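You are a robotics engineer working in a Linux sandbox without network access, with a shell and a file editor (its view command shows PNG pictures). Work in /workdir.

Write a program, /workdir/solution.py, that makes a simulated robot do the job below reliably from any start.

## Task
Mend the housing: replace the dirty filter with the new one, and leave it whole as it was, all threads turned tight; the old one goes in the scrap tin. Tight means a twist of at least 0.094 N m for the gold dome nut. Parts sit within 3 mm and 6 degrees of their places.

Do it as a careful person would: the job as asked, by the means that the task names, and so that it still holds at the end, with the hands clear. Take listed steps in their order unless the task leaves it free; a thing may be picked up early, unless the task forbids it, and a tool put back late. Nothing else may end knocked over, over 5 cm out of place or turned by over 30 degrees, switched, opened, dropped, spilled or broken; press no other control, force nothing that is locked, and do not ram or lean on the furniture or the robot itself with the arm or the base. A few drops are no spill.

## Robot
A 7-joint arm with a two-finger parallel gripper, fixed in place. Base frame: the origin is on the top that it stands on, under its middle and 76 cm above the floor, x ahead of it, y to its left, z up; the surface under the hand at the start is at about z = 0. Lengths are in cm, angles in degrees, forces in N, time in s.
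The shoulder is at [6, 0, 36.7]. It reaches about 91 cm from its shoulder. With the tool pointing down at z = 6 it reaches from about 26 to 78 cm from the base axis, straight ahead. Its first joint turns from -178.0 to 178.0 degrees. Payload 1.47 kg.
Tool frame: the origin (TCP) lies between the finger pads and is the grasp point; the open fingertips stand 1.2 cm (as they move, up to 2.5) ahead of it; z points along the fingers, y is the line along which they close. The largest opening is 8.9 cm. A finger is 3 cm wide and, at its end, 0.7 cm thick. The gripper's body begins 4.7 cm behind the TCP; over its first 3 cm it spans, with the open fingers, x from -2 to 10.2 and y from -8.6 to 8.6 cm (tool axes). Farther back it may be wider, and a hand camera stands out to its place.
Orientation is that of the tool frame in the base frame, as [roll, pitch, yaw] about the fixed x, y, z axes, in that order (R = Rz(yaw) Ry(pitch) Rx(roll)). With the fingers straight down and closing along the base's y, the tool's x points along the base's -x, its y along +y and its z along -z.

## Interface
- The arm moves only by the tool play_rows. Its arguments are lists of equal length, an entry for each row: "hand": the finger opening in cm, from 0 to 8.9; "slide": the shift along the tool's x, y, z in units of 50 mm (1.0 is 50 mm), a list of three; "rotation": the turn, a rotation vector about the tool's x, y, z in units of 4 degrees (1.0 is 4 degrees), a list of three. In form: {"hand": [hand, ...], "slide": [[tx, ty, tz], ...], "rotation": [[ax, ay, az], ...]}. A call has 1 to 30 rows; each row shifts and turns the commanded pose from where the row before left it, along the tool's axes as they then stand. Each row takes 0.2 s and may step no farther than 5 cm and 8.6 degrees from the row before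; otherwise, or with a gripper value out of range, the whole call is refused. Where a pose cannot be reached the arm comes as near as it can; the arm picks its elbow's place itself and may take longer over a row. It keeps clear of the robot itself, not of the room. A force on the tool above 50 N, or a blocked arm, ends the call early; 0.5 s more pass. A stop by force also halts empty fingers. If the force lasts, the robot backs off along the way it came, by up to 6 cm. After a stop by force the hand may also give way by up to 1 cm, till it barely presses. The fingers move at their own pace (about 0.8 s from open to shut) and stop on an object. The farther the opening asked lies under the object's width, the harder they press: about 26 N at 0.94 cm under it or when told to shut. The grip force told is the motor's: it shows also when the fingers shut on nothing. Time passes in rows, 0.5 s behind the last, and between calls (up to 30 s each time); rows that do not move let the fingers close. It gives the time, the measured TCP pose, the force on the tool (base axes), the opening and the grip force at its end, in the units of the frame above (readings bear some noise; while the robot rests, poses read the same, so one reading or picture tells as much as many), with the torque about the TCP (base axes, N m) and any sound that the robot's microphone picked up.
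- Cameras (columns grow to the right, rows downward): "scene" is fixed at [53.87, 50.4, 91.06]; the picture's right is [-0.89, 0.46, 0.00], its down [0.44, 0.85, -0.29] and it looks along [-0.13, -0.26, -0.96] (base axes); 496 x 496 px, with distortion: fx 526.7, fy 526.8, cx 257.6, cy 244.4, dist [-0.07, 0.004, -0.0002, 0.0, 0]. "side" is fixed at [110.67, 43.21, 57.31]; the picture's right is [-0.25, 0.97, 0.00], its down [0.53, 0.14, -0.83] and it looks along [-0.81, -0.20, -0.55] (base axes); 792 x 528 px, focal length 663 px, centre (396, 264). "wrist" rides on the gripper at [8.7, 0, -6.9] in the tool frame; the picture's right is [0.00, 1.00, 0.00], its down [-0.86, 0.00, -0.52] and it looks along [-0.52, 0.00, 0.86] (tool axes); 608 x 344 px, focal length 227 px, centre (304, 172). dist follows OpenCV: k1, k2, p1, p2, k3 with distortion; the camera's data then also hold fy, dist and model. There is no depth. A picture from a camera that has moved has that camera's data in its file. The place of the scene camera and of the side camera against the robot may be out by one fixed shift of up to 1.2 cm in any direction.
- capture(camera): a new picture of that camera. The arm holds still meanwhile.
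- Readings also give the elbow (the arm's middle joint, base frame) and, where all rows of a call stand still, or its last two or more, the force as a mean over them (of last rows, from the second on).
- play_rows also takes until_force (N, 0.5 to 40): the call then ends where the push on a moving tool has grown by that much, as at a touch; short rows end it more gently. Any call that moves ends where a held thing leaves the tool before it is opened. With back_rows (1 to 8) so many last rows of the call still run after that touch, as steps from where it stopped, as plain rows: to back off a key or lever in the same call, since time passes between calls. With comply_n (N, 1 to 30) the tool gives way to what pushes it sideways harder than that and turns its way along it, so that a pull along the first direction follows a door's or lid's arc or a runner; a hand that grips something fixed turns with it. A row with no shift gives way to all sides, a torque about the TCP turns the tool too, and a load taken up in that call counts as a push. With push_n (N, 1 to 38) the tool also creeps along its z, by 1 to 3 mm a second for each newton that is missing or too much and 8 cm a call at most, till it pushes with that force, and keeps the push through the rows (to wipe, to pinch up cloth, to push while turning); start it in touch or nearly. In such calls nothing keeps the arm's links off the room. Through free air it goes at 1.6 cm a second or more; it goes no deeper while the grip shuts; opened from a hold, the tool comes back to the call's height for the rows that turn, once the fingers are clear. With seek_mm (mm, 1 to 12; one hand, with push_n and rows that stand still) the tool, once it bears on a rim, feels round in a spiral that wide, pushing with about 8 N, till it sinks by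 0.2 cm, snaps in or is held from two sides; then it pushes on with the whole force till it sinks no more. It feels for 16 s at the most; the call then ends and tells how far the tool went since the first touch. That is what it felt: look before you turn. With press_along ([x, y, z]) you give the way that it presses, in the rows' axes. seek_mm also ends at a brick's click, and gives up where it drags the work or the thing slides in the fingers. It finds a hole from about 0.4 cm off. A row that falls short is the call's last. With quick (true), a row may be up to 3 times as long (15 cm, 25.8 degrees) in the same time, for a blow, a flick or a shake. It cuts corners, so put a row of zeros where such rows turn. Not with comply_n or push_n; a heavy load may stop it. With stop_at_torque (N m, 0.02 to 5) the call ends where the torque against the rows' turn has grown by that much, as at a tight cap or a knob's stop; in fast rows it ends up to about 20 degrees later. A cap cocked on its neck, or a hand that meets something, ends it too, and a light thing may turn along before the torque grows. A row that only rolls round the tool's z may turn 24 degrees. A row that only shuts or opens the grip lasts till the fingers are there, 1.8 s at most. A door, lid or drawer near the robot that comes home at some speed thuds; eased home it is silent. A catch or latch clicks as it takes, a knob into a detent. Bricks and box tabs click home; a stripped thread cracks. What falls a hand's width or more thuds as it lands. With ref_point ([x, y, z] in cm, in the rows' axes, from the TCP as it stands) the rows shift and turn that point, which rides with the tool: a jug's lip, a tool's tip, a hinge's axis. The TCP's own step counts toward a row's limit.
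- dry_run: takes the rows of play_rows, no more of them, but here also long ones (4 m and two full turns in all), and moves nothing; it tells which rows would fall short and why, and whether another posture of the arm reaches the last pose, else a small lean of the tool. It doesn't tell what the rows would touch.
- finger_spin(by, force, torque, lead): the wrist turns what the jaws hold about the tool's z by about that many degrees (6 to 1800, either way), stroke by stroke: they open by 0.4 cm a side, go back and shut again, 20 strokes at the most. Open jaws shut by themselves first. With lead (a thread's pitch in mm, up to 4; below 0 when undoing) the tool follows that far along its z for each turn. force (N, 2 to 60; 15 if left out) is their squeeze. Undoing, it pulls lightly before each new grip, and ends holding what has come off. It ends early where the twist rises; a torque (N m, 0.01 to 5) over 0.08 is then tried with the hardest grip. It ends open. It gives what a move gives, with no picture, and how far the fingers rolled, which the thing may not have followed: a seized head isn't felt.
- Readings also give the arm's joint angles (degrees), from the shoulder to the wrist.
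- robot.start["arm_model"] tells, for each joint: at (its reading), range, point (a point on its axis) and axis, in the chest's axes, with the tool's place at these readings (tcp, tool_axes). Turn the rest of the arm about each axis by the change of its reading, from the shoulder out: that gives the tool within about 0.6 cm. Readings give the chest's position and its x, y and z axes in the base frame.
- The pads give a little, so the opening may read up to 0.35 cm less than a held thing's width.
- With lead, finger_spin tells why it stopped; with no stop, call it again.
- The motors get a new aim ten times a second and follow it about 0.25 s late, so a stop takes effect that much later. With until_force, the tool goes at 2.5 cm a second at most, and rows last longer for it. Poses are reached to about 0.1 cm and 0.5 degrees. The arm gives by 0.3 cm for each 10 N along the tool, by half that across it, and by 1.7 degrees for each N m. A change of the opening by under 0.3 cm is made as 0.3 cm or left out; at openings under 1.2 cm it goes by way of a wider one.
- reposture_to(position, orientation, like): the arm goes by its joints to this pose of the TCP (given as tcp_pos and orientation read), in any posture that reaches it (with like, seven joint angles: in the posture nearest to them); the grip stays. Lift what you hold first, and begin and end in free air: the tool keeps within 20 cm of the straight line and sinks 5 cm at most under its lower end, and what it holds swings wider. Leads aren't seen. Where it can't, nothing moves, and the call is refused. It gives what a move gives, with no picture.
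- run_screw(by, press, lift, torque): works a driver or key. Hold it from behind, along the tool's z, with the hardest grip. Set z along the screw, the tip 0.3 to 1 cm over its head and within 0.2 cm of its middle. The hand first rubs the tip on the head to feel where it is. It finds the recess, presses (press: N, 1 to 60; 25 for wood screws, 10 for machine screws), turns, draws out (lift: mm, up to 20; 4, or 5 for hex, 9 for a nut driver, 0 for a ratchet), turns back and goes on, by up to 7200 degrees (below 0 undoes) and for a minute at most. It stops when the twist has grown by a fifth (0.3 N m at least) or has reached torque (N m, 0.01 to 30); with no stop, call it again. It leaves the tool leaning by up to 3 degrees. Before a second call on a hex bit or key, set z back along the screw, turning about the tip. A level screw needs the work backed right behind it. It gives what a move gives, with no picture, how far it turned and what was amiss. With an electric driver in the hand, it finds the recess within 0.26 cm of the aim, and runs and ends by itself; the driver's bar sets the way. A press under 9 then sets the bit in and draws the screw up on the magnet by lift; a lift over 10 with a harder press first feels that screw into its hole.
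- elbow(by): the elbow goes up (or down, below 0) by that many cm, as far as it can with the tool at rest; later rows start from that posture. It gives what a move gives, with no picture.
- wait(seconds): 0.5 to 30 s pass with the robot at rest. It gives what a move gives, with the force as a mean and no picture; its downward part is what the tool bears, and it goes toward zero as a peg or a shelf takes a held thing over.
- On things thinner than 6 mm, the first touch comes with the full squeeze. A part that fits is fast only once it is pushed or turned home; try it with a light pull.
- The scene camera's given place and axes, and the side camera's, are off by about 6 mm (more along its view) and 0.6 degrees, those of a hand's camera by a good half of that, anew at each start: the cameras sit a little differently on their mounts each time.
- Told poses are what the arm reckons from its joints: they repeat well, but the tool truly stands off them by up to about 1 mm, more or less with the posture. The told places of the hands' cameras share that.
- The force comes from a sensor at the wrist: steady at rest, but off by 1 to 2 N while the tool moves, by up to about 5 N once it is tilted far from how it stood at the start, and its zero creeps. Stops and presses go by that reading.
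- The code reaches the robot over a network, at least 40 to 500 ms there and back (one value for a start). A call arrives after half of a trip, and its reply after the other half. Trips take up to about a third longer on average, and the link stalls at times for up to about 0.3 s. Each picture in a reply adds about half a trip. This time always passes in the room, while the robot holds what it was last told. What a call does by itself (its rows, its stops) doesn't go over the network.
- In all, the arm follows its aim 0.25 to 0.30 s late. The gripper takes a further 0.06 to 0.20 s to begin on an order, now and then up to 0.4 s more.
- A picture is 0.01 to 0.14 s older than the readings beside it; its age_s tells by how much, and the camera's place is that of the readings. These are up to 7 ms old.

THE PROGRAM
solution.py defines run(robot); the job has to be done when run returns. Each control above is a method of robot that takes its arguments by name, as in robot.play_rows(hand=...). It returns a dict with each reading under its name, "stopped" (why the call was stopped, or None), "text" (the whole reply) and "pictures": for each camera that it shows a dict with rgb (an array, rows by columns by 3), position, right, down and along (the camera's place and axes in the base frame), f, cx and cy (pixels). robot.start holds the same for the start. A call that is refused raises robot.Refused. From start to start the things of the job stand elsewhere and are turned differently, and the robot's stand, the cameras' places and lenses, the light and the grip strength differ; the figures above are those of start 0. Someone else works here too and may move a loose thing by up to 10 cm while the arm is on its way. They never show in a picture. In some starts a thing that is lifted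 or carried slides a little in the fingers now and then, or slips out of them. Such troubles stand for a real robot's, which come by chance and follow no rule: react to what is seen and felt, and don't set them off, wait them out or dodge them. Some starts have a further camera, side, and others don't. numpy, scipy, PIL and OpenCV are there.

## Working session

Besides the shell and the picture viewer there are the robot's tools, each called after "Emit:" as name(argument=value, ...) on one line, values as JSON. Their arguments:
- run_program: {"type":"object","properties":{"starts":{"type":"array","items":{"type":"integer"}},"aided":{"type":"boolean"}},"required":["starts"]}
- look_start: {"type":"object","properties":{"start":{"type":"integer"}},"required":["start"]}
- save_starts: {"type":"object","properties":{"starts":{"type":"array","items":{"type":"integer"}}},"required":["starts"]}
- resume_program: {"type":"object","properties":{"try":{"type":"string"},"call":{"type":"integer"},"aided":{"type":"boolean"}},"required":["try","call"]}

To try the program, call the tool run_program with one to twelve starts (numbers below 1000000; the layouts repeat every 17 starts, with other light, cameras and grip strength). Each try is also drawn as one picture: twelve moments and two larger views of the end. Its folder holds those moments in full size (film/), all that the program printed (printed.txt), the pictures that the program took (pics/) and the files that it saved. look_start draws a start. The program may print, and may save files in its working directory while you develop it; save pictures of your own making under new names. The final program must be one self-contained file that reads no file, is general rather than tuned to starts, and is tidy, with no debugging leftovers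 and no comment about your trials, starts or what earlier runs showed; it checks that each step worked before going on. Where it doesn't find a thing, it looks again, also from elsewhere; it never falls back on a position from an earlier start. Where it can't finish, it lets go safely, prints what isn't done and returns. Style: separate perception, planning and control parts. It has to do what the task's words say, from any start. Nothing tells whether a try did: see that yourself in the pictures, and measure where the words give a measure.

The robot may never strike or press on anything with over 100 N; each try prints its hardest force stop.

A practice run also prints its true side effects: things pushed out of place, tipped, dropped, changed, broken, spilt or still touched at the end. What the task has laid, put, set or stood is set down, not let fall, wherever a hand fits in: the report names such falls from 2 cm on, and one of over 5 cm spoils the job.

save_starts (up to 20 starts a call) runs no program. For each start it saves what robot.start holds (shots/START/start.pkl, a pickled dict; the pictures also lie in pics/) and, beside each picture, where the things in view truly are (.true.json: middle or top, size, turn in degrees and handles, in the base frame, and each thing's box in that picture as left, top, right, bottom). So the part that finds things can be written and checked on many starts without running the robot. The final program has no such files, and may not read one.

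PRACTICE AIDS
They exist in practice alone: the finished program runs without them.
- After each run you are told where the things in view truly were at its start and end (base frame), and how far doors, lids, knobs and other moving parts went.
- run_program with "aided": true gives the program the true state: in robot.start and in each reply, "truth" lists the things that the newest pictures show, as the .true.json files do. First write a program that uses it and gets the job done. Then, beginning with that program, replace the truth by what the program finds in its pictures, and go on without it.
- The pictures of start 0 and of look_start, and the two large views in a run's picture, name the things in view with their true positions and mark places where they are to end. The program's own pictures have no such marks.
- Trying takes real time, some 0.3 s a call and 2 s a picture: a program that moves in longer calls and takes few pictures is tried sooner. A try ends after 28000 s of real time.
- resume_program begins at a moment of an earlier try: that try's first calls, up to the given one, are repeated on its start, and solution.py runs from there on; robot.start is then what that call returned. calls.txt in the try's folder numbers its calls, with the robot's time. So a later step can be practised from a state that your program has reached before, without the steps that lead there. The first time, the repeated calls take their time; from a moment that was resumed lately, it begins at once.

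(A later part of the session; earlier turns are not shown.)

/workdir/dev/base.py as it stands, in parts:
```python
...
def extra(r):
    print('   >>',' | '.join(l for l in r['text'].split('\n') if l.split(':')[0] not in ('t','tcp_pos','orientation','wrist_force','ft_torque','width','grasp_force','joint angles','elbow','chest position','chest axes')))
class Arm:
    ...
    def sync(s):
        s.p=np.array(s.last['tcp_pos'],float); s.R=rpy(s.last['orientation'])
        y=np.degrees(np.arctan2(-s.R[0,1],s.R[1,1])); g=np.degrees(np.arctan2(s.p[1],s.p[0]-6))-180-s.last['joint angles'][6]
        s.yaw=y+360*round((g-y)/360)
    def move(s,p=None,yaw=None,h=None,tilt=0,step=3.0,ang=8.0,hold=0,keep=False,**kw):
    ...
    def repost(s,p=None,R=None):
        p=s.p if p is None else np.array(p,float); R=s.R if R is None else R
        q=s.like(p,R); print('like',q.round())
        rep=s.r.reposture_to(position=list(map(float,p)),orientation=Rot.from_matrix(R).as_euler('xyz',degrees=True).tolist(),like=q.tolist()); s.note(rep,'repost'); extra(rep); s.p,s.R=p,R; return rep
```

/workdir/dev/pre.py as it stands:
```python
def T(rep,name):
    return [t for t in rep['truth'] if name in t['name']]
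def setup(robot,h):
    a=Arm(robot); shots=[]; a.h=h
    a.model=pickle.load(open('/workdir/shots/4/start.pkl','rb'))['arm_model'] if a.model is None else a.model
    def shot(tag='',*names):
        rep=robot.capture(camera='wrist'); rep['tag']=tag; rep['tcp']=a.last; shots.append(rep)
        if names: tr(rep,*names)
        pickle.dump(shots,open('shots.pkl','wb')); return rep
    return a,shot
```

Emit:
resume_program(try="010_start4", call=145, aided=true)

```text
start 4: the program ran to its end; ended at 711 s after 50 calls; force stops 0; side effects: none; picture: runs/011_start4/film.png
truly, at the start (base frame, cm): new filter middle [33.0, 25.4, 3.2], turned -91.0 degrees; filter housing cap middle [41.2, 19.0, 6.6], turned 180.0 degrees; gold dome nut middle [44.8, 19.0, 8.2], turned 180.0 degrees; gold dome nut middle [37.6, 19.0, 8.2], turned 180.0 degrees; scrap top [64.3, 24.0, 1.6], turned 180.0 degrees; filter leaflet middle [44.0, -4.0, 13.3], turned 180.0 degrees; engine side cover middle [47.4, 19.0, 4.9], turned 180.0 degrees; filter parts board middle [44.0, 20.0, 0.7], turned 180.0 degrees; scrap tin middle [64.3, 24.0, 2.7], turned 180.0 degrees
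truly, at the end (base frame, cm): new filter middle [41.0, 18.8, 5.0], turned -122.0 degrees; filter housing cap middle [40.9, 18.8, 6.6], turned -179.0 degrees; gold dome nut middle [26.0, 11.8, 2.0], turned 120.0 degrees; gold dome nut middle [37.4, 18.7, 8.2], turned 39.0 degrees; dirty filter middle [64.3, 24.1, 3.6], turned 180.0 degrees; scrap top [64.3, 24.0, 1.6], turned 180.0 degrees; filter parts board middle [44.0, 20.0, 0.7], turned 180.0 degrees; engine side cover middle [47.2, 18.8, 4.9], turned -179.0 degrees; filter leaflet middle [44.0, -4.0, 13.3], turned 180.0 degrees; scrap tin middle [64.3, 24.0, 2.7], turned 180.0 degrees
open yaw -229.8 -49.8 F [-0.1, 0.1, -0.2] T [-0.04, -0.03, 0.01] w 2.12 0.1 nut (42.0, [37.4, 18.7, 8.2]) cap -179.0 None
shut yaw -229.8 -49.7 F [-0.1, 0.0, 0.0] T [-0.04, 0.01, 0.09] w 1.33 22.7 nut (42.0, [37.4, 18.7, 8.2]) cap -179.0 None
turn yaw -231.8 -51.5 F [0.0, 0.3, -0.1] T [-0.02, 0.05, 0.11] w 1.33 22.9 nut (42.0, [37.4, 18.7, 8.2]) cap -179.0 None
turn yaw -233.8 -53.4 F [-0.6, 0.0, 0.3] T [-0.08, -0.04, 0.12] w 1.36 22.8 nut (41.0, [37.4, 18.8, 8.2]) cap -179.0 None
turn yaw -235.8 -55.5 F [-0.8, 0.7, 0.7] T [-0.06, 0.01, 0.11] w 1.36 22.8 nut (41.0, [37.4, 18.8, 8.2]) cap -179.0 None
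turn yaw -237.8 -57.4 F [-0.4, 0.6, 0.1] T [-0.08, -0.06, 0.12] w 1.39 23.4 nut (40.0, [37.4, 18.8, 8.2]) cap -179.0 None
turn yaw -239.8 -59.5 F [0.2, 0.1, -0.1] T [-0.05, 0.03, 0.13] w 1.39 22.9 nut (40.0, [37.4, 18.8, 8.2]) cap -179.0 None
turn yaw -241.8 -61.5 F [0.5, 0.4, -0.2] T [-0.04, -0.02, 0.07] w 1.39 22.7 nut (40.0, [37.4, 18.8, 8.2]) cap -179.0 None
turn yaw -243.8 -63.4 F [0.1, 0.6, 0.0] T [-0.05, 0.05, 0.08] w 1.45 22.5 nut (39.0, [37.4, 18.8, 8.2]) cap -179.0 None
turn yaw -245.8 -65.4 F [-0.6, -0.1, 0.1] T [-0.07, -0.05, 0.12] w 1.45 22.9 nut (39.0, [37.4, 18.8, 8.2]) cap -179.0 None
turn yaw -247.8 -67.4 F [-0.2, 0.6, -0.2] T [-0.04, -0.04, 0.09] w 1.45 23.3 nut (39.0, [37.4, 18.8, 8.2]) cap -179.0 None
turn yaw -249.8 -69.4 F [0.3, 0.5, -0.4] T [-0.06, 0.0, 0.1] w 1.48 23.0 nut (39.0, [37.4, 18.8, 8.2]) cap -179.0 None
turn yaw -251.8 -71.3 F [0.4, 2.9, -0.2] T [-0.01, -0.02, 0.1] w 1.48 22.5 nut (39.0, [37.4, 18.7, 8.2]) cap -179.0 None
turn yaw -253.8 -73.4 F [0.3, -0.5, -0.2] T [-0.06, -0.06, 0.09] w 1.48 23.0 nut (39.0, [37.4, 18.7, 8.2]) cap -179.0 None
turn yaw -255.8 -75.5 F [-0.2, 0.6, -0.3] T [-0.06, -0.06, 0.09] w 1.48 23.0 nut (39.0, [37.4, 18.7, 8.2]) cap -179.0 None
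turn yaw -257.8 -77.4 F [0.0, 0.2, -0.1] T [-0.01, -0.03, 0.06] w 1.48 23.1 nut (39.0, [37.4, 18.7, 8.2]) cap -179.0 None
open yaw -257.8 -77.9 F [-0.2, -0.2, -0.3] T [0.01, -0.03, 0.01] w 2.4 0.0 nut (39.0, [37.4, 18.7, 8.2]) cap -179.0 None
```

```bash
cd /workdir; cat > dev/e9.py <<'EOF'
def run(robot):
    a,shot=setup(robot,2.12); a.verbose=False
    def rd(tag,n=1):
        tz=[]
        for i in range(n): r=robot.wait(seconds=0.5); tz.append(r['ft_torque'][2])
        a.last=r; s=robot.capture(camera='wrist')
        n=[t for t in T(s,'nut') if t['centre'][2]>5]; c=T(s,'cap')
        print(tag,'yaw',round(a.yaw,1),'Tz',round(np.mean(tz),3),'w',r['width'],r['grasp_force'],'nut',n and (n[0]['yaw']),'cap',c and c[0]['yaw'])
    rd('open',5)
    for tq in (0.15,0.2,0.3,0.3):
        r=robot.finger_spin(by=60,force=60,torque=tq); a.last=r; extra(r); a.sync(); a.h=r['width']; rd('spun')
    s=robot.capture(camera='wrist'); n=[t for t in T(s,'nut') if t['centre'][2]>5][0]['yaw']
    y=n+90; y+=60*round((-200-y)/60)
    a.move(yaw=y,h=2.6,keep=True); rd('aligned',5)
    a.move(h=0,hold=3,keep=True); rd('shut',4)
    for i in range(12):
        r=a.move(yaw=a.yaw+2,keep=True); rd('undo',4)
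    for i in range(22):
        r=a.move(yaw=a.yaw-2,keep=True); rd('do',4)
    a.move(h=2.4,hold=2,keep=True); rd('open',5)
EOF
cat dev/base.py dev/pre.py dev/e9.py > solution.py
```

```text
(no output)
```

Emit:
resume_program(try="010_start4", call=145, aided=true)

```text
start 4: the program ran to its end; ended at 966 s after 243 calls; force stops 0; side effects: none; picture: runs/012_start4/film.png
truly, at the start (base frame, cm): new filter middle [33.0, 25.4, 3.2], turned -91.0 degrees; filter housing cap middle [41.2, 19.0, 6.6], turned 180.0 degrees; gold dome nut middle [44.8, 19.0, 8.2], turned 180.0 degrees; gold dome nut middle [37.6, 19.0, 8.2], turned 180.0 degrees; scrap top [64.3, 24.0, 1.6], turned 180.0 degrees; filter leaflet middle [44.0, -4.0, 13.3], turned 180.0 degrees; engine side cover middle [47.4, 19.0, 4.9], turned 180.0 degrees; filter parts board middle [44.0, 20.0, 0.7], turned 180.0 degrees; scrap tin middle [64.3, 24.0, 2.7], turned 180.0 degrees
truly, at the end (base frame, cm): filter housing cap middle [40.9, 18.7, 6.6], turned -179.0 degrees; gold dome nut middle [26.0, 11.8, 2.0], turned 120.0 degrees; gold dome nut middle [37.4, 18.7, 8.2], turned 38.0 degrees; dirty filter middle [64.3, 24.1, 3.6], turned 180.0 degrees; scrap top [64.3, 24.0, 1.6], turned 180.0 degrees; filter parts board middle [44.0, 20.0, 0.7], turned 180.0 degrees; engine side cover middle [47.2, 18.8, 4.9], turned -179.0 degrees; filter leaflet middle [44.0, -4.0, 13.3], turned 180.0 degrees; scrap tin middle [64.3, 24.0, 2.7], turned 180.0 degrees
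n yaw -230.0 Tz 0.01 w 2.12 0.0 nut 41.0 cap -179.0
   >> mean force: [-0.34, 0.34, -0.5] | fingers rolled: 60.0 | strokes: 1
spun yaw -290.1 Tz 0.01 w 2.16 0.1 nut 41.0 cap -179.0
   >> mean force: [-0.23, 0.36, -0.09] | fingers rolled: 60.0 | strokes: 1
spun yaw -350.1 Tz 0.02 w 2.12 0.1 nut 41.0 cap -179.0
   >> mean force: [-0.09, 0.24, -0.33] | fingers rolled: 60.0 | strokes: 1
spun yaw -349.2 Tz 0.01 w 2.12 0.1 nut 40.0 cap -179.0
aligned yaw -230.0 Tz 0.01 w 2.64 0.1 nut 40.0 cap -179.0
shut yaw -230.0 Tz 0.038 w 1.33 23.1 nut 41.0 cap -179.0
undo yaw -228.0 Tz -0.032 w 1.33 22.8 nut 41.0 cap -179.0
undo yaw -226.0 Tz -0.045 w 1.33 22.8 nut 42.0 cap -179.0
undo yaw -224.0 Tz -0.048 w 1.33 22.8 nut 44.0 cap -179.0
undo yaw -222.0 Tz -0.04 w 1.33 22.9 nut 47.0 cap -179.0
undo yaw -220.0 Tz 0.0 w 1.33 23.0 nut 49.0 cap -179.0
undo yaw -218.0 Tz -0.005 w 1.33 22.9 nut 51.0 cap -179.0
undo yaw -216.0 Tz -0.015 w 1.33 23.2 nut 53.0 cap -179.0
undo yaw -214.0 Tz -0.002 w 1.33 22.5 nut 55.0 cap -179.0
undo yaw -212.0 Tz -0.002 w 1.33 23.0 nut 57.0 cap -179.0
undo yaw -210.0 Tz 0.0 w 1.33 23.0 nut 59.0 cap -179.0
undo yaw -208.0 Tz 0.002 w 1.33 22.9 nut 61.0 cap -179.0
undo yaw -206.0 Tz 0.01 w 1.33 23.0 nut 64.0 cap -179.0
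do yaw -208.0 Tz -0.0 w 1.33 23.4 nut 62.0 cap -179.0
do yaw -210.0 Tz 0.02 w 1.28 22.8 nut 60.0 cap -179.0
do yaw -212.0 Tz 0.028 w 1.28 22.5 nut 58.0 cap -179.0
do yaw -214.0 Tz 0.03 w 1.33 22.9 nut 57.0 cap -179.0
do yaw -216.0 Tz 0.028 w 1.33 23.0 nut 55.0 cap -179.0
do yaw -218.0 Tz 0.035 w 1.33 23.3 nut 53.0 cap -179.0
do yaw -220.0 Tz 0.042 w 1.33 23.2 nut 51.0 cap -179.0
do yaw -222.0 Tz 0.052 w 1.33 22.4 nut 50.0 cap -179.0
do yaw -224.0 Tz 0.053 w 1.33 22.7 nut 48.0 cap -179.0
do yaw -226.0 Tz 0.08 w 1.33 22.6 nut 46.0 cap -179.0
do yaw -228.0 Tz 0.088 w 1.33 23.0 nut 45.0 cap -179.0
do yaw -230.0 Tz 0.095 w 1.33 23.1 nut 43.0 cap -179.0
do yaw -232.0 Tz 0.135 w 1.33 22.7 nut 42.0 cap -179.0
do yaw -234.0 Tz 0.12 w 1.36 22.9 nut 41.0 cap -179.0
do yaw -236.0 Tz 0.118 w 1.36 23.0 nut 40.0 cap -179.0
do yaw -238.0 Tz 0.105 w 1.36 23.3 nut 40.0 cap -179.0
do yaw -240.0 Tz 0.122 w 1.39 22.9 nut 39.0 cap -179.0
do yaw -242.0 Tz 0.11 w 1.39 22.8 nut 39.0 cap -179.0
do yaw -244.0 Tz 0.085 w 1.45 23.0 nut 38.0 cap -179.0
do yaw -246.0 Tz 0.11 w 1.45 23.0 nut 38.0 cap -179.0
do yaw -248.0 Tz 0.098 w 1.45 23.2 nut 38.0 cap -179.0
do yaw -250.0 Tz 0.092 w 1.45 23.0 nut 38.0 cap -179.0
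open yaw -250.0 Tz 0.03 w 2.36 0.1 nut 38.0 cap -179.0
```

```bash
cd /workdir; cat > dev/e10.py <<'EOF'
def run(robot):
    a,shot=setup(robot,8.9); a.verbose=False
    c=np.array(T(robot.start,'cap')[0]['centre'])*[1,1,0]
    a.move([a.p[0],a.p[1],36]); a.move(c+[6,2,36],-90); a.repost(); shot('over')
    a.move(c+[-4,2,26],-90); shot('over')
    for d,yaw,tilt in [((4,0,15),-90,0),((2,0,15),-25,0),((0,0,13),-135,0),((2,0,15),-180,0),((2,0,15),-225,0),((3,0,15),-270,0),((0,0,15),-320,0),((0,0,12),-180,0),((4,0,15),-180,20),((4,2,15),-90,-20),((4,4,15),-90,20),((-9,0,14),-90,0),((-12,0,14),-180,0)]:
        a.move(c+d,yaw,tilt=tilt); shot('cal')
    a.move(c+[0,0,12],-150,h=0,hold=3); a.repost(); shot('shut')
    r=a.move(c+[0,0,9],until_force=3,step=0.1); print('touch',r['tcp_pos'],r['grasp_force'])
    a.move(c+[0,0,13]); a.move(c+[-3.6,0,13],h=2.6); a.move(c+[-3.6,0,10.15]); shot('nut')
    def rd(n=4):
        tz=[]
        for i in range(n): r=robot.wait(seconds=0.5); tz.append(r['ft_torque'][2])
        a.last=r; return np.mean(tz)
    z=rd(8); a.move(h=0,hold=3); print('grip',a.last['grasp_force'],a.last['width']); out=[]
    for i in range(6):
        a.move(yaw=a.yaw-3); out.append(f"{rd()-z:.3f}/{a.last['width']}")
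    print(*out,[t['yaw'] for t in T(shot(),'nut')])
    robot.wait(seconds=20); print('creep',rd()-z,[t['yaw'] for t in T(shot(),'nut')])
    a.move(h=2.6,hold=3); a.move(c+[-3.6,0,14])
EOF
cat dev/base.py dev/pre.py dev/e10.py > solution.py
```

```text
(no output)
```

Emit:
run_program(starts=[0,1,2,3,5,7,10,12], aided=true)

```text
start 0: the program ran to its end; ended at 118 s after 88 calls; force stops 0; side effects: none; picture: runs/013_start0/film.png
truly, at the start (base frame, cm): new filter middle [28.4, 26.1, 3.2], turned -165.0 degrees; filter housing cap middle [41.2, 19.0, 6.6], turned 180.0 degrees; gold dome nut middle [44.8, 19.0, 8.2], turned 180.0 degrees; gold dome nut middle [37.6, 19.0, 8.2], turned 180.0 degrees; scrap top [64.3, 24.0, 1.6], turned 180.0 degrees; filter leaflet middle [44.0, -4.0, 13.3], turned 180.0 degrees; engine side cover middle [47.4, 19.0, 4.9], turned 180.0 degrees; main bearing ring middle [47.6, -28.2, 12.6], turned to 0.0 degrees (shut 0.0, open 360.0); crankshaft middle [47.6, -28.2, 12.3], turned 180.0 degrees; filter parts board middle [44.0, 20.0, 0.7], turned 180.0 degrees; connecting rod middle [43.9, -29.1, 9.1], turned to 0.0 degrees (shut 0.0, open 360.0); flywheel rotor middle [47.6, -28.2, 2.6], turned 180.0 degrees; scrap tin middle [64.3, 24.0, 2.7], turned 180.0 degrees; cylinder head middle [64.3, -26.7, 4.6], turned 177.0 degrees; clutch bolt middle [41.4, -38.1, 4.4], turned -170.0 degrees
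truly, at the end (base frame, cm): new filter middle [28.4, 26.1, 3.2], turned -165.0 degrees; filter housing cap middle [41.2, 19.0, 6.6], turned 180.0 degrees; gold dome nut middle [44.8, 19.0, 8.2], turned -180.0 degrees; gold dome nut middle [37.6, 19.0, 8.2], turned 163.0 degrees; scrap top [64.3, 24.0, 1.6], turned 180.0 degrees; filter parts board middle [44.0, 20.0, 0.7], turned 180.0 degrees; engine side cover middle [47.5, 19.0, 4.9], turned 180.0 degrees; filter leaflet middle [44.0, -4.0, 13.3], turned 180.0 degrees; scrap tin middle [64.3, 24.0, 2.7], turned 180.0 degrees
truly, parts that move: main bearing ring turns from 0 (shut) to 360 (open) degrees: 0 at the start, 0 to 0 on the way, 0 at the end; connecting rod turns from 0 (shut) to 360 (open) degrees: 0 at the start, 0 to 0 on the way, 0 at the end
like [ 27.  -3.   0. 114.  -0.  68. -63.]
   >> 
like [ 28.  11.  -0. 144.  -0.  25.  -2.]
   >> 
touch [41.19, 19.02, 9.91] 19.8
grip 26.2 1.27
0.036/1.33 0.056/1.33 0.071/1.33 0.069/1.33 0.109/1.33 0.099/1.33 [-180.0, 165.0]
creep 0.08375 [-180.0, 163.0]

start 1: the program ran to its end; ended at 124 s after 88 calls; force stops 0; side effects: none; picture: runs/013_start1/film.png
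truly, at the start (base frame, cm): new filter middle [28.2, 21.6, 3.2], turned -158.0 degrees; filter housing cap middle [41.2, 19.0, 6.6], turned 180.0 degrees; gold dome nut middle [44.8, 19.0, 8.2], turned 180.0 degrees; gold dome nut middle [37.6, 19.0, 8.2], turned 180.0 degrees; scrap top [64.3, 24.0, 1.6], turned 180.0 degrees; filter parts board middle [44.0, 20.0, 0.7], turned 180.0 degrees; engine side cover middle [47.4, 19.0, 4.9], turned 180.0 degrees; filter leaflet middle [44.0, -4.0, 13.3], turned 180.0 degrees
truly, at the end (base frame, cm): new filter middle [28.2, 21.6, 3.2], turned -158.0 degrees; filter housing cap middle [41.2, 19.0, 6.6], turned 180.0 degrees; gold dome nut middle [44.8, 19.0, 8.2], turned 180.0 degrees; gold dome nut middle [37.6, 19.0, 8.2], turned 163.0 degrees; scrap top [64.3, 24.0, 1.6], turned 180.0 degrees; filter parts board middle [44.0, 20.0, 0.7], turned 180.0 degrees; engine side cover middle [47.4, 19.0, 4.9], turned 180.0 degrees; filter leaflet middle [44.0, -4.0, 13.3], turned 180.0 degrees; scrap tin middle [64.3, 24.0, 2.7], turned 180.0 degrees
like [ 27.  -3.  -0. 114.  -0.  68. -63.]
   >> 
like [ 28.  11.  -0. 144.  -0.  25.  -2.]
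   >> 
touch [41.21, 19.03, 9.89] 22.1
grip 28.3 1.28
0.025/1.33 0.045/1.33 0.047/1.33 0.070/1.33 0.093/1.33 0.100/1.33 [180.0, 164.0]
creep 0.085 [180.0, 163.0]

start 2: the program ran to its end; ended at 123 s after 88 calls; force stops 0; side effects: none; picture: runs/013_start2/film.png
truly, at the start (base frame, cm): new filter middle [30.3, 24.8, 3.2], turned -52.0 degrees; filter housing cap middle [41.2, 19.0, 6.6], turned 180.0 degrees; gold dome nut middle [44.8, 19.0, 8.2], turned 180.0 degrees; gold dome nut middle [37.6, 19.0, 8.2], turned 180.0 degrees; scrap top [64.3, 24.0, 1.6], turned 180.0 degrees; engine side cover middle [47.4, 19.0, 4.9], turned 180.0 degrees; filter leaflet middle [44.7, -3.4, 13.3], turned 179.0 degrees; filter parts board middle [44.0, 20.0, 0.7], turned 180.0 degrees; scrap tin middle [64.3, 24.0, 2.7], turned 180.0 degrees
truly, at the end (base frame, cm): new filter middle [30.3, 24.8, 3.2], turned -52.0 degrees; filter housing cap middle [41.2, 19.0, 6.6], turned 180.0 degrees; gold dome nut middle [44.8, 19.0, 8.2], turned 180.0 degrees; gold dome nut middle [37.6, 19.0, 8.2], turned 163.0 degrees; scrap top [64.3, 24.0, 1.6], turned 180.0 degrees; filter parts board middle [44.0, 20.0, 0.7], turned 180.0 degrees; engine side cover middle [47.4, 19.0, 4.9], turned 180.0 degrees; filter leaflet middle [44.7, -3.4, 13.3], turned 179.0 degrees; scrap tin middle [64.3, 24.0, 2.7], turned 180.0 degrees
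like [ 27.  -3.  -0. 114.   0.  68. -63.]
   >> 
like [ 28.  11.  -0. 144.  -0.  25.  -2.]
   >> 
touch [41.22, 19.01, 9.92] 21.8
grip 28.3 1.27
0.020/1.33 0.048/1.33 0.055/1.33 0.075/1.33 0.095/1.33 0.120/1.33 [180.0, 164.0]
creep 0.095 [180.0, 163.0]

start 3: the program ran to its end; ended at 127 s after 89 calls; force stops 0; side effects: none; picture: runs/013_start3/film.png
truly, at the start (base frame, cm): new filter middle [24.6, 17.7, 3.2], turned 47.0 degrees; filter housing cap middle [41.2, 19.0, 6.6], turned 180.0 degrees; gold dome nut middle [44.8, 19.0, 8.2], turned 180.0 degrees; gold dome nut middle [37.6, 19.0, 8.2], turned 180.0 degrees; scrap top [64.3, 24.0, 1.6], turned 180.0 degrees; filter leaflet middle [44.0, -4.0, 13.3], turned 180.0 degrees; main bearing ring middle [47.6, -28.2, 12.6], turned to 0.0 degrees (shut 0.0, open 360.0); crankshaft middle [47.6, -28.2, 12.3], turned 180.0 degrees; connecting rod middle [43.9, -29.1, 9.1], turned to 0.0 degrees (shut 0.0, open 360.0); lower bearing ring middle [47.6, -28.2, 5.6], turned to 0.0 degrees (shut 0.0, open 360.0); flywheel rotor middle [47.6, -28.2, 2.6], turned 180.0 degrees; cylinder head middle [64.3, -26.7, 4.6], turned 177.0 degrees; clutch bolt middle [41.4, -38.1, 4.4], turned -170.0 degrees; clutch bolt middle [37.8, -38.7, 4.4], turned -170.0 degrees; worn clutch spring middle [41.4, -38.1, 2.9], turned -170.0 degrees; lifter bearing ring middle [39.9, -40.2, 4.7], turned to 0.0 degrees (shut 0.0, open 360.0)
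truly, at the end (base frame, cm): new filter middle [24.6, 17.7, 3.2], turned 47.0 degrees; filter housing cap middle [41.2, 19.0, 6.6], turned 180.0 degrees; gold dome nut middle [44.8, 19.0, 8.2], turned 180.0 degrees; gold dome nut middle [37.6, 19.0, 8.2], turned 163.0 degrees; scrap top [64.3, 24.0, 1.6], turned 180.0 degrees; filter parts board middle [44.0, 20.0, 0.7], turned 180.0 degrees; engine side cover middle [47.4, 19.0, 4.9], turned 180.0 degrees; filter leaflet middle [44.0, -4.0, 13.3], turned 180.0 degrees; scrap tin middle [64.3, 24.0, 2.7], turned 180.0 degrees
truly, parts that move: main bearing ring turns from 0 (shut) to 360 (open) degrees: 0 at the start, 0 to 0 on the way, 0 at the end; connecting rod turns from 0 (shut) to 360 (open) degrees: 0 at the start, 0 to 0 on the way, 0 at the end; lower bearing ring turns from 0 (shut) to 360 (open) degrees: 0 at the start, 0 to 0 on the way, 0 at the end; lifter bearing ring turns from 0 (shut) to 360 (open) degrees: 0 at the start, 0 to 0 on the way, 0 at the end
like [ 27.  -2.  -0. 114.   0.  68. -63.]
   >> 
like [ 28.  11.   0. 144.   0.  25.  -2.]
   >> 
touch [41.23, 18.98, 9.9] 21.8
grip 27.7 1.27
0.033/1.32 0.048/1.32 0.065/1.32 0.060/1.32 0.080/1.32 0.113/1.32 [180.0, 164.0]
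creep 0.0725 [180.0, 163.0]

start 5: the program ran to its end; ended at 125 s after 89 calls; force stops 0; side effects: none; picture: runs/013_start5/film.png
truly, at the start (base frame, cm): new filter middle [31.2, 11.2, 3.2], turned 100.0 degrees; filter housing cap middle [41.2, 19.0, 6.6], turned 180.0 degrees; gold dome nut middle [44.8, 19.0, 8.2], turned 180.0 degrees; gold dome nut middle [37.6, 19.0, 8.2], turned 180.0 degrees; scrap top [64.3, 24.0, 1.6], turned 180.0 degrees; filter leaflet middle [44.0, -4.0, 13.3], turned 180.0 degrees; main bearing ring middle [47.6, -28.2, 12.6], turned to 0.0 degrees (shut 0.0, open 360.0); crankshaft middle [47.6, -28.2, 12.3], turned 180.0 degrees; connecting rod middle [43.9, -29.1, 9.1], turned to 0.0 degrees (shut 0.0, open 360.0); flywheel rotor middle [47.6, -28.2, 2.6], turned 180.0 degrees; cylinder head middle [64.3, -26.7, 4.6], turned 177.0 degrees; engine side cover middle [47.4, 19.0, 4.9], turned 180.0 degrees; clutch bolt middle [41.4, -38.1, 4.4], turned -170.0 degrees; clutch bolt middle [37.8, -38.7, 4.4], turned -170.0 degrees; worn clutch spring middle [41.4, -38.1, 2.9], turned -170.0 degrees; crumpled paper wrapper middle [56.3, -35.1, 1.2], its own corners [[59.1, -33.4, 1.6], [53.5, -33.1, 0.6], [53.5, -36.6, 0.9], [58.7, -37.0, 2.2]], 66% lying open
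truly, at the end (base frame, cm): new filter middle [31.2, 11.2, 3.2], turned 100.0 degrees; filter housing cap middle [41.2, 19.0, 6.6], turned 180.0 degrees; gold dome nut middle [44.8, 19.0, 8.2], turned 180.0 degrees; gold dome nut middle [37.6, 19.0, 8.2], turned 163.0 degrees; scrap top [64.3, 24.0, 1.6], turned 180.0 degrees; filter parts board middle [44.0, 20.0, 0.7], turned 180.0 degrees; engine side cover middle [47.4, 19.0, 4.9], turned 180.0 degrees; filter leaflet middle [44.0, -4.0, 13.3], turned 180.0 degrees; scrap tin middle [64.3, 24.0, 2.7], turned 180.0 degrees
truly, parts that move: main bearing ring turns from 0 (shut) to 360 (open) degrees: 0 at the start, 0 to 0 on the way, 0 at the end; connecting rod turns from 0 (shut) to 360 (open) degrees: 0 at the start, 0 to 0 on the way, 0 at the end; lifter bearing ring turns from 0 (shut) to 360 (open) degrees: 0 at the start, 0 to 0 on the way, 0 at the end
like [ 27.  -3.   0. 114.   0.  68. -63.]
   >> 
like [ 28.  11.  -0. 144.   0.  25.  -2.]
   >> 
touch [41.21, 19.05, 9.78] 21.2
grip 28.0 1.27
0.036/1.31 0.029/1.31 0.046/1.31 0.064/1.31 0.096/1.31 0.119/1.31 [180.0, 165.0]
creep 0.08374999999999999 [180.0, 163.0]

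start 7: the program ran to its end; ended at 126 s after 88 calls; force stops 0; side effects: none; picture: runs/013_start7/film.png
truly, at the start (base frame, cm): new filter middle [32.4, 10.4, 3.2], turned -13.0 degrees; filter housing cap middle [41.2, 19.0, 6.6], turned 180.0 degrees; gold dome nut middle [44.8, 19.0, 8.2], turned 180.0 degrees; gold dome nut middle [37.6, 19.0, 8.2], turned 180.0 degrees; scrap top [64.3, 24.0, 1.6], turned 180.0 degrees; engine side cover middle [47.4, 19.0, 4.9], turned 180.0 degrees; filter parts board middle [44.0, 20.0, 0.7], turned 180.0 degrees; scrap tin middle [64.3, 24.0, 2.7], turned 180.0 degrees; filter leaflet middle [40.6, -3.7, 13.3], turned 179.0 degrees
truly, at the end (base frame, cm): new filter middle [32.4, 10.4, 3.2], turned -13.0 degrees; filter housing cap middle [41.2, 19.0, 6.6], turned 180.0 degrees; gold dome nut middle [44.8, 19.0, 8.2], turned -180.0 degrees; gold dome nut middle [37.6, 19.0, 8.2], turned 164.0 degrees; scrap top [64.3, 24.0, 1.6], turned 180.0 degrees; filter parts board middle [44.0, 20.0, 0.7], turned 180.0 degrees; engine side cover middle [47.4, 19.0, 4.9], turned 180.0 degrees; filter leaflet middle [40.6, -3.7, 13.3], turned 179.0 degrees; scrap tin middle [64.3, 24.0, 2.7], turned 180.0 degrees
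like [ 27.  -3.  -0. 114.   0.  68. -63.]
   >> 
like [ 28.  11.   0. 144.  -0.  25.  -2.]
   >> 
touch [41.22, 18.99, 9.86] 15.5
grip 21.7 1.29
0.030/1.33 0.035/1.33 0.060/1.33 0.075/1.33 0.088/1.33 0.080/1.37 [180.0, 166.0]
creep 0.0925 [-180.0, 164.0]

start 10: the program ran to its end; ended at 135 s after 89 calls; force stops 0; side effects: none; picture: runs/013_start10/film.png
truly, at the start (base frame, cm): new filter middle [34.6, 9.6, 3.2], turned -133.0 degrees; filter housing cap middle [46.2, 4.0, 6.6], turned 180.0 degrees; gold dome nut middle [49.8, 4.0, 8.2], turned 180.0 degrees; gold dome nut middle [42.6, 4.0, 8.2], turned 180.0 degrees; scrap top [69.3, 9.0, 1.6], turned 180.0 degrees; filter leaflet middle [46.7, -18.8, 13.3], turned 179.0 degrees; main bearing ring middle [52.6, -43.2, 12.6], turned to 0.0 degrees (shut 0.0, open 360.0); connecting rod middle [48.9, -44.1, 9.1], turned to 0.0 degrees (shut 0.0, open 360.0); crankshaft middle [52.6, -43.2, 12.3], turned 180.0 degrees; lower bearing ring middle [52.6, -43.2, 5.6], turned to 0.0 degrees (shut 0.0, open 360.0); flywheel rotor middle [52.6, -43.2, 2.6], turned 180.0 degrees; clutch bolt middle [42.8, -53.7, 4.4], turned -170.0 degrees; clutch bolt middle [46.4, -53.1, 4.4], turned -170.0 degrees; lifter bearing ring middle [44.9, -55.2, 4.7], turned to 0.0 degrees (shut 0.0, open 360.0); clutch lifter plate middle [44.8, -55.2, 4.7], turned -170.0 degrees; worn clutch spring middle [42.8, -53.7, 2.9], turned -170.0 degrees
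truly, at the end (base frame, cm): new filter middle [34.6, 9.6, 3.2], turned -133.0 degrees; filter housing cap middle [46.2, 4.0, 6.6], turned 180.0 degrees; gold dome nut middle [49.8, 4.0, 8.2], turned 180.0 degrees; gold dome nut middle [42.6, 4.0, 8.2], turned 163.0 degrees; scrap top [69.3, 9.0, 1.6], turned 180.0 degrees; filter parts board middle [49.0, 5.0, 0.7], turned 180.0 degrees; engine side cover middle [52.4, 4.0, 4.9], turned 180.0 degrees; filter leaflet middle [46.7, -18.8, 13.3], turned 179.0 degrees; scrap tin middle [69.3, 9.0, 2.7], turned 180.0 degrees
truly, parts that move: main bearing ring turns from 0 (shut) to 360 (open) degrees: 0 at the start, 0 to 0 on the way, 0 at the end; connecting rod turns from 0 (shut) to 360 (open) degrees: 0 at the start, 0 to 0 on the way, 0 at the end; lower bearing ring turns from 0 (shut) to 360 (open) degrees: 0 at the start, 0 to 0 on the way, 0 at the end; lifter bearing ring turns from 0 (shut) to 360 (open) degrees: 0 at the start, 0 to 0 on the way, 0 at the end
like [  7.  -2.   0. 114.   0.  68. -83.]
   >> 
like [  6.  12.   0. 143.   0.  25. -24.]
   >> 
touch [46.23, 4.01, 9.89] 22.3
grip 28.1 1.29
0.029/1.32 0.049/1.32 0.041/1.32 0.054/1.32 0.094/1.32 0.114/1.32 [180.0, 164.0]
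creep 0.07625 [180.0, 163.0]

start 12: the program ran to its end; ended at 156 s after 88 calls; force stops 0; side effects: none; picture: runs/013_start12/film.png
truly, at the start (base frame, cm): new filter middle [35.0, 31.8, 3.2], turned 7.0 degrees; filter housing cap middle [51.2, 29.0, 6.6], turned 180.0 degrees; gold dome nut middle [54.8, 29.0, 8.2], turned -180.0 degrees; gold dome nut middle [47.6, 29.0, 8.2], turned -180.0 degrees; scrap top [74.3, 34.0, 1.6], turned 180.0 degrees; filter leaflet middle [52.8, 6.9, 13.3], turned 179.0 degrees; main bearing ring middle [57.6, -18.2, 12.6], turned to 0.0 degrees (shut 0.0, open 360.0); engine side cover middle [57.4, 29.0, 4.9], turned -180.0 degrees; crankshaft middle [57.6, -18.2, 12.3], turned 180.0 degrees; connecting rod middle [53.9, -19.1, 9.1], turned to 0.0 degrees (shut 0.0, open 360.0); filter parts board middle [54.0, 30.0, 0.7], turned 180.0 degrees; flywheel rotor middle [57.6, -18.2, 2.6], turned 180.0 degrees; cylinder head middle [74.3, -16.7, 4.6], turned 177.0 degrees; scrap tin middle [74.3, 34.0, 2.7], turned 180.0 degrees; clutch bolt middle [51.4, -28.1, 4.4], turned -170.0 degrees; clutch bolt middle [47.8, -28.7, 4.4], turned -170.0 degrees
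truly, at the end (base frame, cm): new filter middle [35.0, 31.8, 3.2], turned 7.0 degrees; filter housing cap middle [51.2, 29.0, 6.6], turned 180.0 degrees; gold dome nut middle [54.8, 29.0, 8.2], turned -180.0 degrees; gold dome nut middle [47.6, 29.0, 8.2], turned 164.0 degrees; scrap top [74.3, 34.0, 1.6], turned 180.0 degrees; filter parts board middle [54.0, 30.0, 0.7], turned 180.0 degrees; engine side cover middle [57.4, 29.0, 4.9], turned 180.0 degrees; filter leaflet middle [52.8, 6.9, 13.3], turned 179.0 degrees; scrap tin middle [74.3, 34.0, 2.7], turned 180.0 degrees
truly, parts that move: main bearing ring turns from 0 (shut) to 360 (open) degrees: 0 at the start, 0 to 0 on the way, 0 at the end; connecting rod turns from 0 (shut) to 360 (open) degrees: 0 at the start, 0 to 0 on the way, 0 at the end
like [ 31.  25.  -0.  78.   0.  77. -59.]
   >> 
like [ 33.  30.   0. 113.   0.  37.   3.]
   >> 
touch [51.23, 29.03, 9.88] 16.8
grip 23.1 1.29
0.043/1.32 0.043/1.32 0.053/1.32 0.070/1.32 0.083/1.32 0.095/1.37 [-180.0, 166.0]
creep 0.095 [-180.0, 164.0]
```

```bash
cd /workdir; grep -n "capture" runs/013_start7/calls.txt | tail -4; cat > dev/e11.py <<'EOF'
def run(robot):
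    a,shot=setup(robot,2.6); a.verbose=False
    def rd(n=4):
        tz=[]
        for i in range(n): r=robot.wait(seconds=0.5); tz.append(r['ft_torque'][2])
        a.last=r; return np.mean(tz)
    def ny(): return [t['yaw'] for t in T(shot(),'nut')][1]
    def roll(d):
        a.last=robot.play_rows(hand=[0]*len(d),slide=[[0,0,0]]*len(d),rotation=[[0,0,x/4] for x in d]); a.sync(); a.h=0
    z=rd(8); a.move(h=0,hold=3)
    roll([22]); print('fast22',f"{rd()-z:.3f}",a.last['width'],ny())
    for i in range(3):
        roll([5]); print('5',f"{rd()-z:.3f}",a.last['width'],ny())
    for i in range(3):
        a.move(h=2.2,hold=2); n=ny(); y=n+90; y+=60*round((-150-y)/60); a.move(yaw=y); a.move(h=0,hold=3)
        roll([20]); print('again fast20',f"{rd()-z:.3f}",a.last['width'],ny())
    for d in (4,7,10):
        a.move(h=2.2,hold=2); n=ny(); y=n+90; y+=60*round((-150-y)/60); a.move(yaw=y); a.move(h=0,hold=3)
        roll([d]); print('dwell',d,f"{rd(8)-z:.3f}",a.last['width'],ny()); robot.wait(seconds=20); print('   ',f"{rd(8)-z:.3f}",a.last['width'],ny())
    a.move(h=2.2,hold=2); robot.wait(seconds=30); print('rest',f"{rd(8)-z:.3f}",ny())
EOF
cat dev/base.py dev/pre.py dev/e11.py > solution.py
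```

```text
35:35 45.5 s capture
40:40 54.2 s capture
80:80 98.0 s capture
86:86 123.3 s capture
```

Emit:
resume_program(try="013_start7", call=39, aided=true)

```text
start 7: the program ran to its end; ended at 291 s after 146 calls; force stops 0; side effects: none; picture: runs/014_start7/film.png
truly, at the start (base frame, cm): new filter middle [32.4, 10.4, 3.2], turned -13.0 degrees; filter housing cap middle [41.2, 19.0, 6.6], turned 180.0 degrees; gold dome nut middle [44.8, 19.0, 8.2], turned 180.0 degrees; gold dome nut middle [37.6, 19.0, 8.2], turned 180.0 degrees; scrap top [64.3, 24.0, 1.6], turned 180.0 degrees; engine side cover middle [47.4, 19.0, 4.9], turned 180.0 degrees; filter parts board middle [44.0, 20.0, 0.7], turned 180.0 degrees; scrap tin middle [64.3, 24.0, 2.7], turned 180.0 degrees; filter leaflet middle [40.6, -3.7, 13.3], turned 179.0 degrees
truly, at the end (base frame, cm): new filter middle [32.4, 10.4, 3.2], turned -13.0 degrees; filter housing cap middle [41.2, 19.0, 6.6], turned 180.0 degrees; gold dome nut middle [44.8, 19.0, 8.2], turned 180.0 degrees; gold dome nut middle [37.6, 19.0, 8.2], turned 159.0 degrees; scrap top [64.3, 24.0, 1.6], turned 180.0 degrees; filter parts board middle [44.0, 20.0, 0.7], turned 180.0 degrees; engine side cover middle [47.4, 19.0, 4.9], turned 180.0 degrees; filter leaflet middle [40.6, -3.7, 13.3], turned 179.0 degrees; scrap tin middle [64.3, 24.0, 2.7], turned 180.0 degrees
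fast22 0.074 1.41 167.0
5 0.074 1.44 167.0
5 0.046 1.48 166.0
5 0.029 1.48 166.0
again fast20 0.041 1.48 166.0
again fast20 0.049 1.48 166.0
again fast20 0.044 1.48 166.0
dwell 4 0.101 1.33 165.0
    0.091 1.33 163.0
dwell 7 0.101 1.37 162.0
    0.096 1.37 160.0
dwell 10 0.090 1.41 160.0
    0.089 1.41 159.0
rest -0.009 159.0
```

```bash
cd /workdir; cat > dev/vis.py <<'EOF'
import numpy as np, cv2, pickle
def proj(pic,P):
    R=np.array([pic['right'],pic['down'],pic['along']]); q=(P-pic['position'])@R.T
    x=q[...,0]/q[...,2]; y=q[...,1]/q[...,2]
    if 'dist' in pic:
        k1,k2,p1,p2,k3=pic['dist']; r=x*x+y*y; g=1+r*(k1+r*(k2+r*k3)); x,y=x*g+2*p1*x*y+p2*(r+2*x*x),y*g+p1*(r+2*y*y)+2*p2*x*y
    return np.stack([pic['cx']+pic['f']*x,pic['cy']+pic.get('fy',pic['f'])*y],-1)
def ortho(pic,x0,x1,y0,y1,z,s):
    X,Y=np.meshgrid(np.arange(x0,x1,s),np.arange(y1,y0,-s)); uv=proj(pic,np.stack([X,Y,X*0+z],-1)).astype(np.float32)-0.5
    return cv2.remap(pic['rgb'],uv[...,0],uv[...,1],cv2.INTER_CUBIC)[:,:,::-1].copy()
def load(d): return pickle.load(open(d+'/shots.pkl','rb'))
EOF
python3 - <<'EOF'
import sys; sys.path.insert(0,'dev')
from vis import *
for s in range(17):
    d=pickle.load(open(f'shots/{s}/start.pkl','rb')); p=d['pictures']; print(s,p['wrist']['f'],p['wrist'].get('dist'),p['scene']['f'],p['scene'].get('model'),end=' | ')
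ims=[]
for s,i in ((0,0),(7,2),(1,5),(3,7)):
    S=load(f'runs/013_start{s}')
    im=ortho(S[i]['pictures']['wrist'],33,62,9,29,2.6,0.04)
    for x in range(35,62,5): cv2.line(im,(int((x-33)/0.04),0),(int((x-33)/0.04),12),(0,255,0),2)
    ims.append(im)
cv2.imwrite('v/a.png',np.vstack([np.hstack(ims[:2]),np.hstack(ims[2:])]))
EOF
```

```text
0 226.9 None 526.7 radial | 1 226.9 None 622.6 radial | 2 226.9 None 529.2 radial | 3 226.9 None 569.1 radial | 4 226.9 None 629.9 radial | 5 226.9 None 629.9 radial | 6 226.9 None 590.6 radial | 7 226.9 None 607.1 radial | 8 226.9 None 558.9 radial | 9 226.9 None 604.0 radial | 10 226.9 None 629.9 radial | 11 226.9 None 502.8 radial | 12 226.9 None 521.3 radial | 13 226.9 None 629.9 radial | 14 226.9 None 629.9 radial | 15 226.9 None 535.8 radial | 16 226.9 None 574.9 radial | 
```

View /workdir/v/a.png

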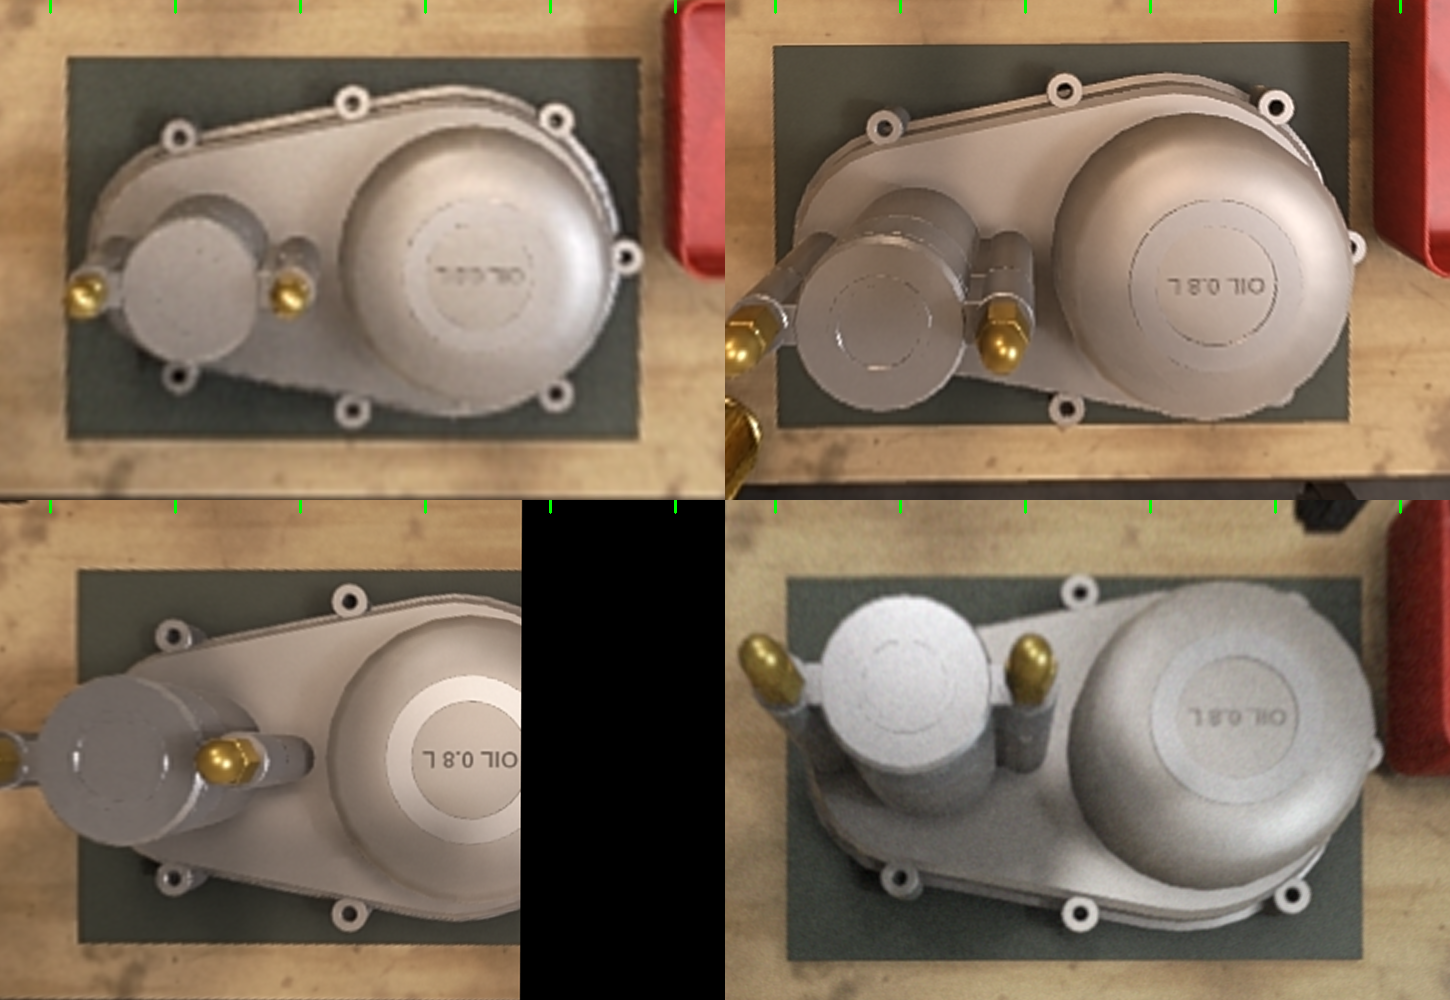

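```bash
cd /workdir; cat > dev/e12.py <<'EOF'
def run(robot):
    a,shot=setup(robot,8.9); a.verbose=False
    log=open('log.txt','w')
    def say(*x): print(*x,file=log,flush=True)
    known={}
    def look(tag=''):
        s=shot(tag); out=[]
        for nm in ('nut','cap','new','dirty','scrap tin','cover'):
            L=T(s,nm)
            if L: known[nm]=L
            if nm not in ('scrap tin',): out+=[f"{nm} {t['centre']} y{t['yaw']:.0f} t{t['tilt']}" for t in L]
        say(tag,a.last['t'],a.last['tcp_pos'],round(a.yaw),a.last['width'],(a.last['stopped'] or '')[:40],'|',' ; '.join(out)); return s
    def get(nm,near=None):
        L=known[nm]
        if near is not None: L=sorted(L,key=lambda t:np.linalg.norm(np.array(t['centre'][:2])-near[:2]))
        return np.array(L[0]['centre']),L[0]['yaw']
    def at(p,z): return np.array([p[0],p[1],z])
    def hover(p,yaw,h=None):
        a.move(at(a.p,15),a.yaw-5 if a.yaw>0 else a.yaw+5 if a.yaw<-320 else a.yaw); a.move(at(p,15),yaw,h=h)
        if abs(a.last['joint angles'][2])>15: a.repost()
    def pick(nm,p,yaw,z,w,op):
        hover(p,yaw,op); look('over '+nm); p,_=get(nm,p); a.move(at(p,z+3)); look('near '+nm); p,_=get(nm,p); a.move(at(p,z+3)); a.move(at(p,z),until_force=5); a.move(h=w-1,hold=4); look('held '+nm)
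        a.move(at(p,z+4),step=1); look('lift '+nm)
    def put(nm,p,yaw,z,op):
        hover(p,yaw); look('carried '+nm); a.move(at(p,z+1.5)); a.move(at(p,z-1),until_force=3,step=0.25); a.move(h=op,hold=3); look('put '+nm)
    c=np.array(T(robot.start,'cap')[0]['centre'])
    a.move([a.p[0],a.p[1],36]); a.move(at(c+[6,2,0],36),-90); a.repost(); look('over'); a.move(at(c+[-4,2,0],26),-90); look('over')
    f,_=get('new'); ys=[y for y in (11,15,19,23,27) if abs(y-19+c[1]-f[1])>6]
    sgn=1 if f[1]<c[1] else -1
    spots=[c+[-9,sgn*8.5,0],c+[-13,sgn*8.5,0]]; capspot=c+[-14,sgn*2.5,0]
    if np.linalg.norm((capspot-f)[:2])<9: capspot=c+[23,-5.5,0]
    for k,dx in enumerate((-3.6,3.6)):
        hover(c+[dx,0,0],-210,2.6); look('over nut'); p,_=get('nut',c+[dx,0,0]); a.move(at(p,10.15))
        for i in range(4):
            r=robot.finger_spin(by=-1800,force=15,lead=-1.25); a.last=r; say(r['stopped'],r['fingers rolled'])
            if r['width']<1.6: break
        a.sync(); a.h=0.3; look('off'); a.move(a.p+[0,0,3],a.yaw-8); look('lift nut')
        put('nut',spots[k],-90,3.85,2.6)
    pick('cap',c,-180,8.3,5.2,7); put('cap',capspot,-180,3.7,7)
    pick('dirty',c,-180,8.4,3.8,5.5); put('dirty',get('scrap tin')[0],-180,7,5.5)
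    pick('new',f,-180,6.6,3.8,5.5); hover(c,-180); look('x'); cc,cy=get('cover'); c=cc-6.2*np.array([-np.cos(np.radians(cy)),-np.sin(np.radians(cy)),0]); put('new',c+at(a.p,0)-at(get('new')[0],0),-180,8.4,5.5)
    pick('cap',capspot,-180,3.7,5.2,7); hover(c,-180); look('x'); q,y=get('cap'); put('cap',c+at(a.p,0)-at(q,0),-180-((y-cy+90)%180-90),8.4,7)
    for k,dx in enumerate((-3.6,3.6)):
        pick('nut',spots[k],-90,3.9,1.3,2.6); hover(c+[dx,0,0],-90); look('carried nut'); cc,cy=get('cover'); st=cc+(dx-6.2)*np.array([-np.cos(np.radians(cy)),-np.sin(np.radians(cy)),0])
        st=st+at(a.p,0)-at(get('nut',a.p)[0],0); a.move(at(st,11.8)); a.move(at(st,10),until_force=3,step=0.1); look('on stud')
        for i in range(3):
            r=robot.finger_spin(by=1800,force=15,lead=1.25,torque=0.06); a.last=r; say(r['stopped'],r['fingers rolled'])
            if r['stopped']: break
        a.sync(); a.h=2.6; look('spun')
    hover(c,-180); look('end')
EOF
cat dev/base.py dev/pre.py dev/e12.py > solution.py
```

```text
(no output)
```

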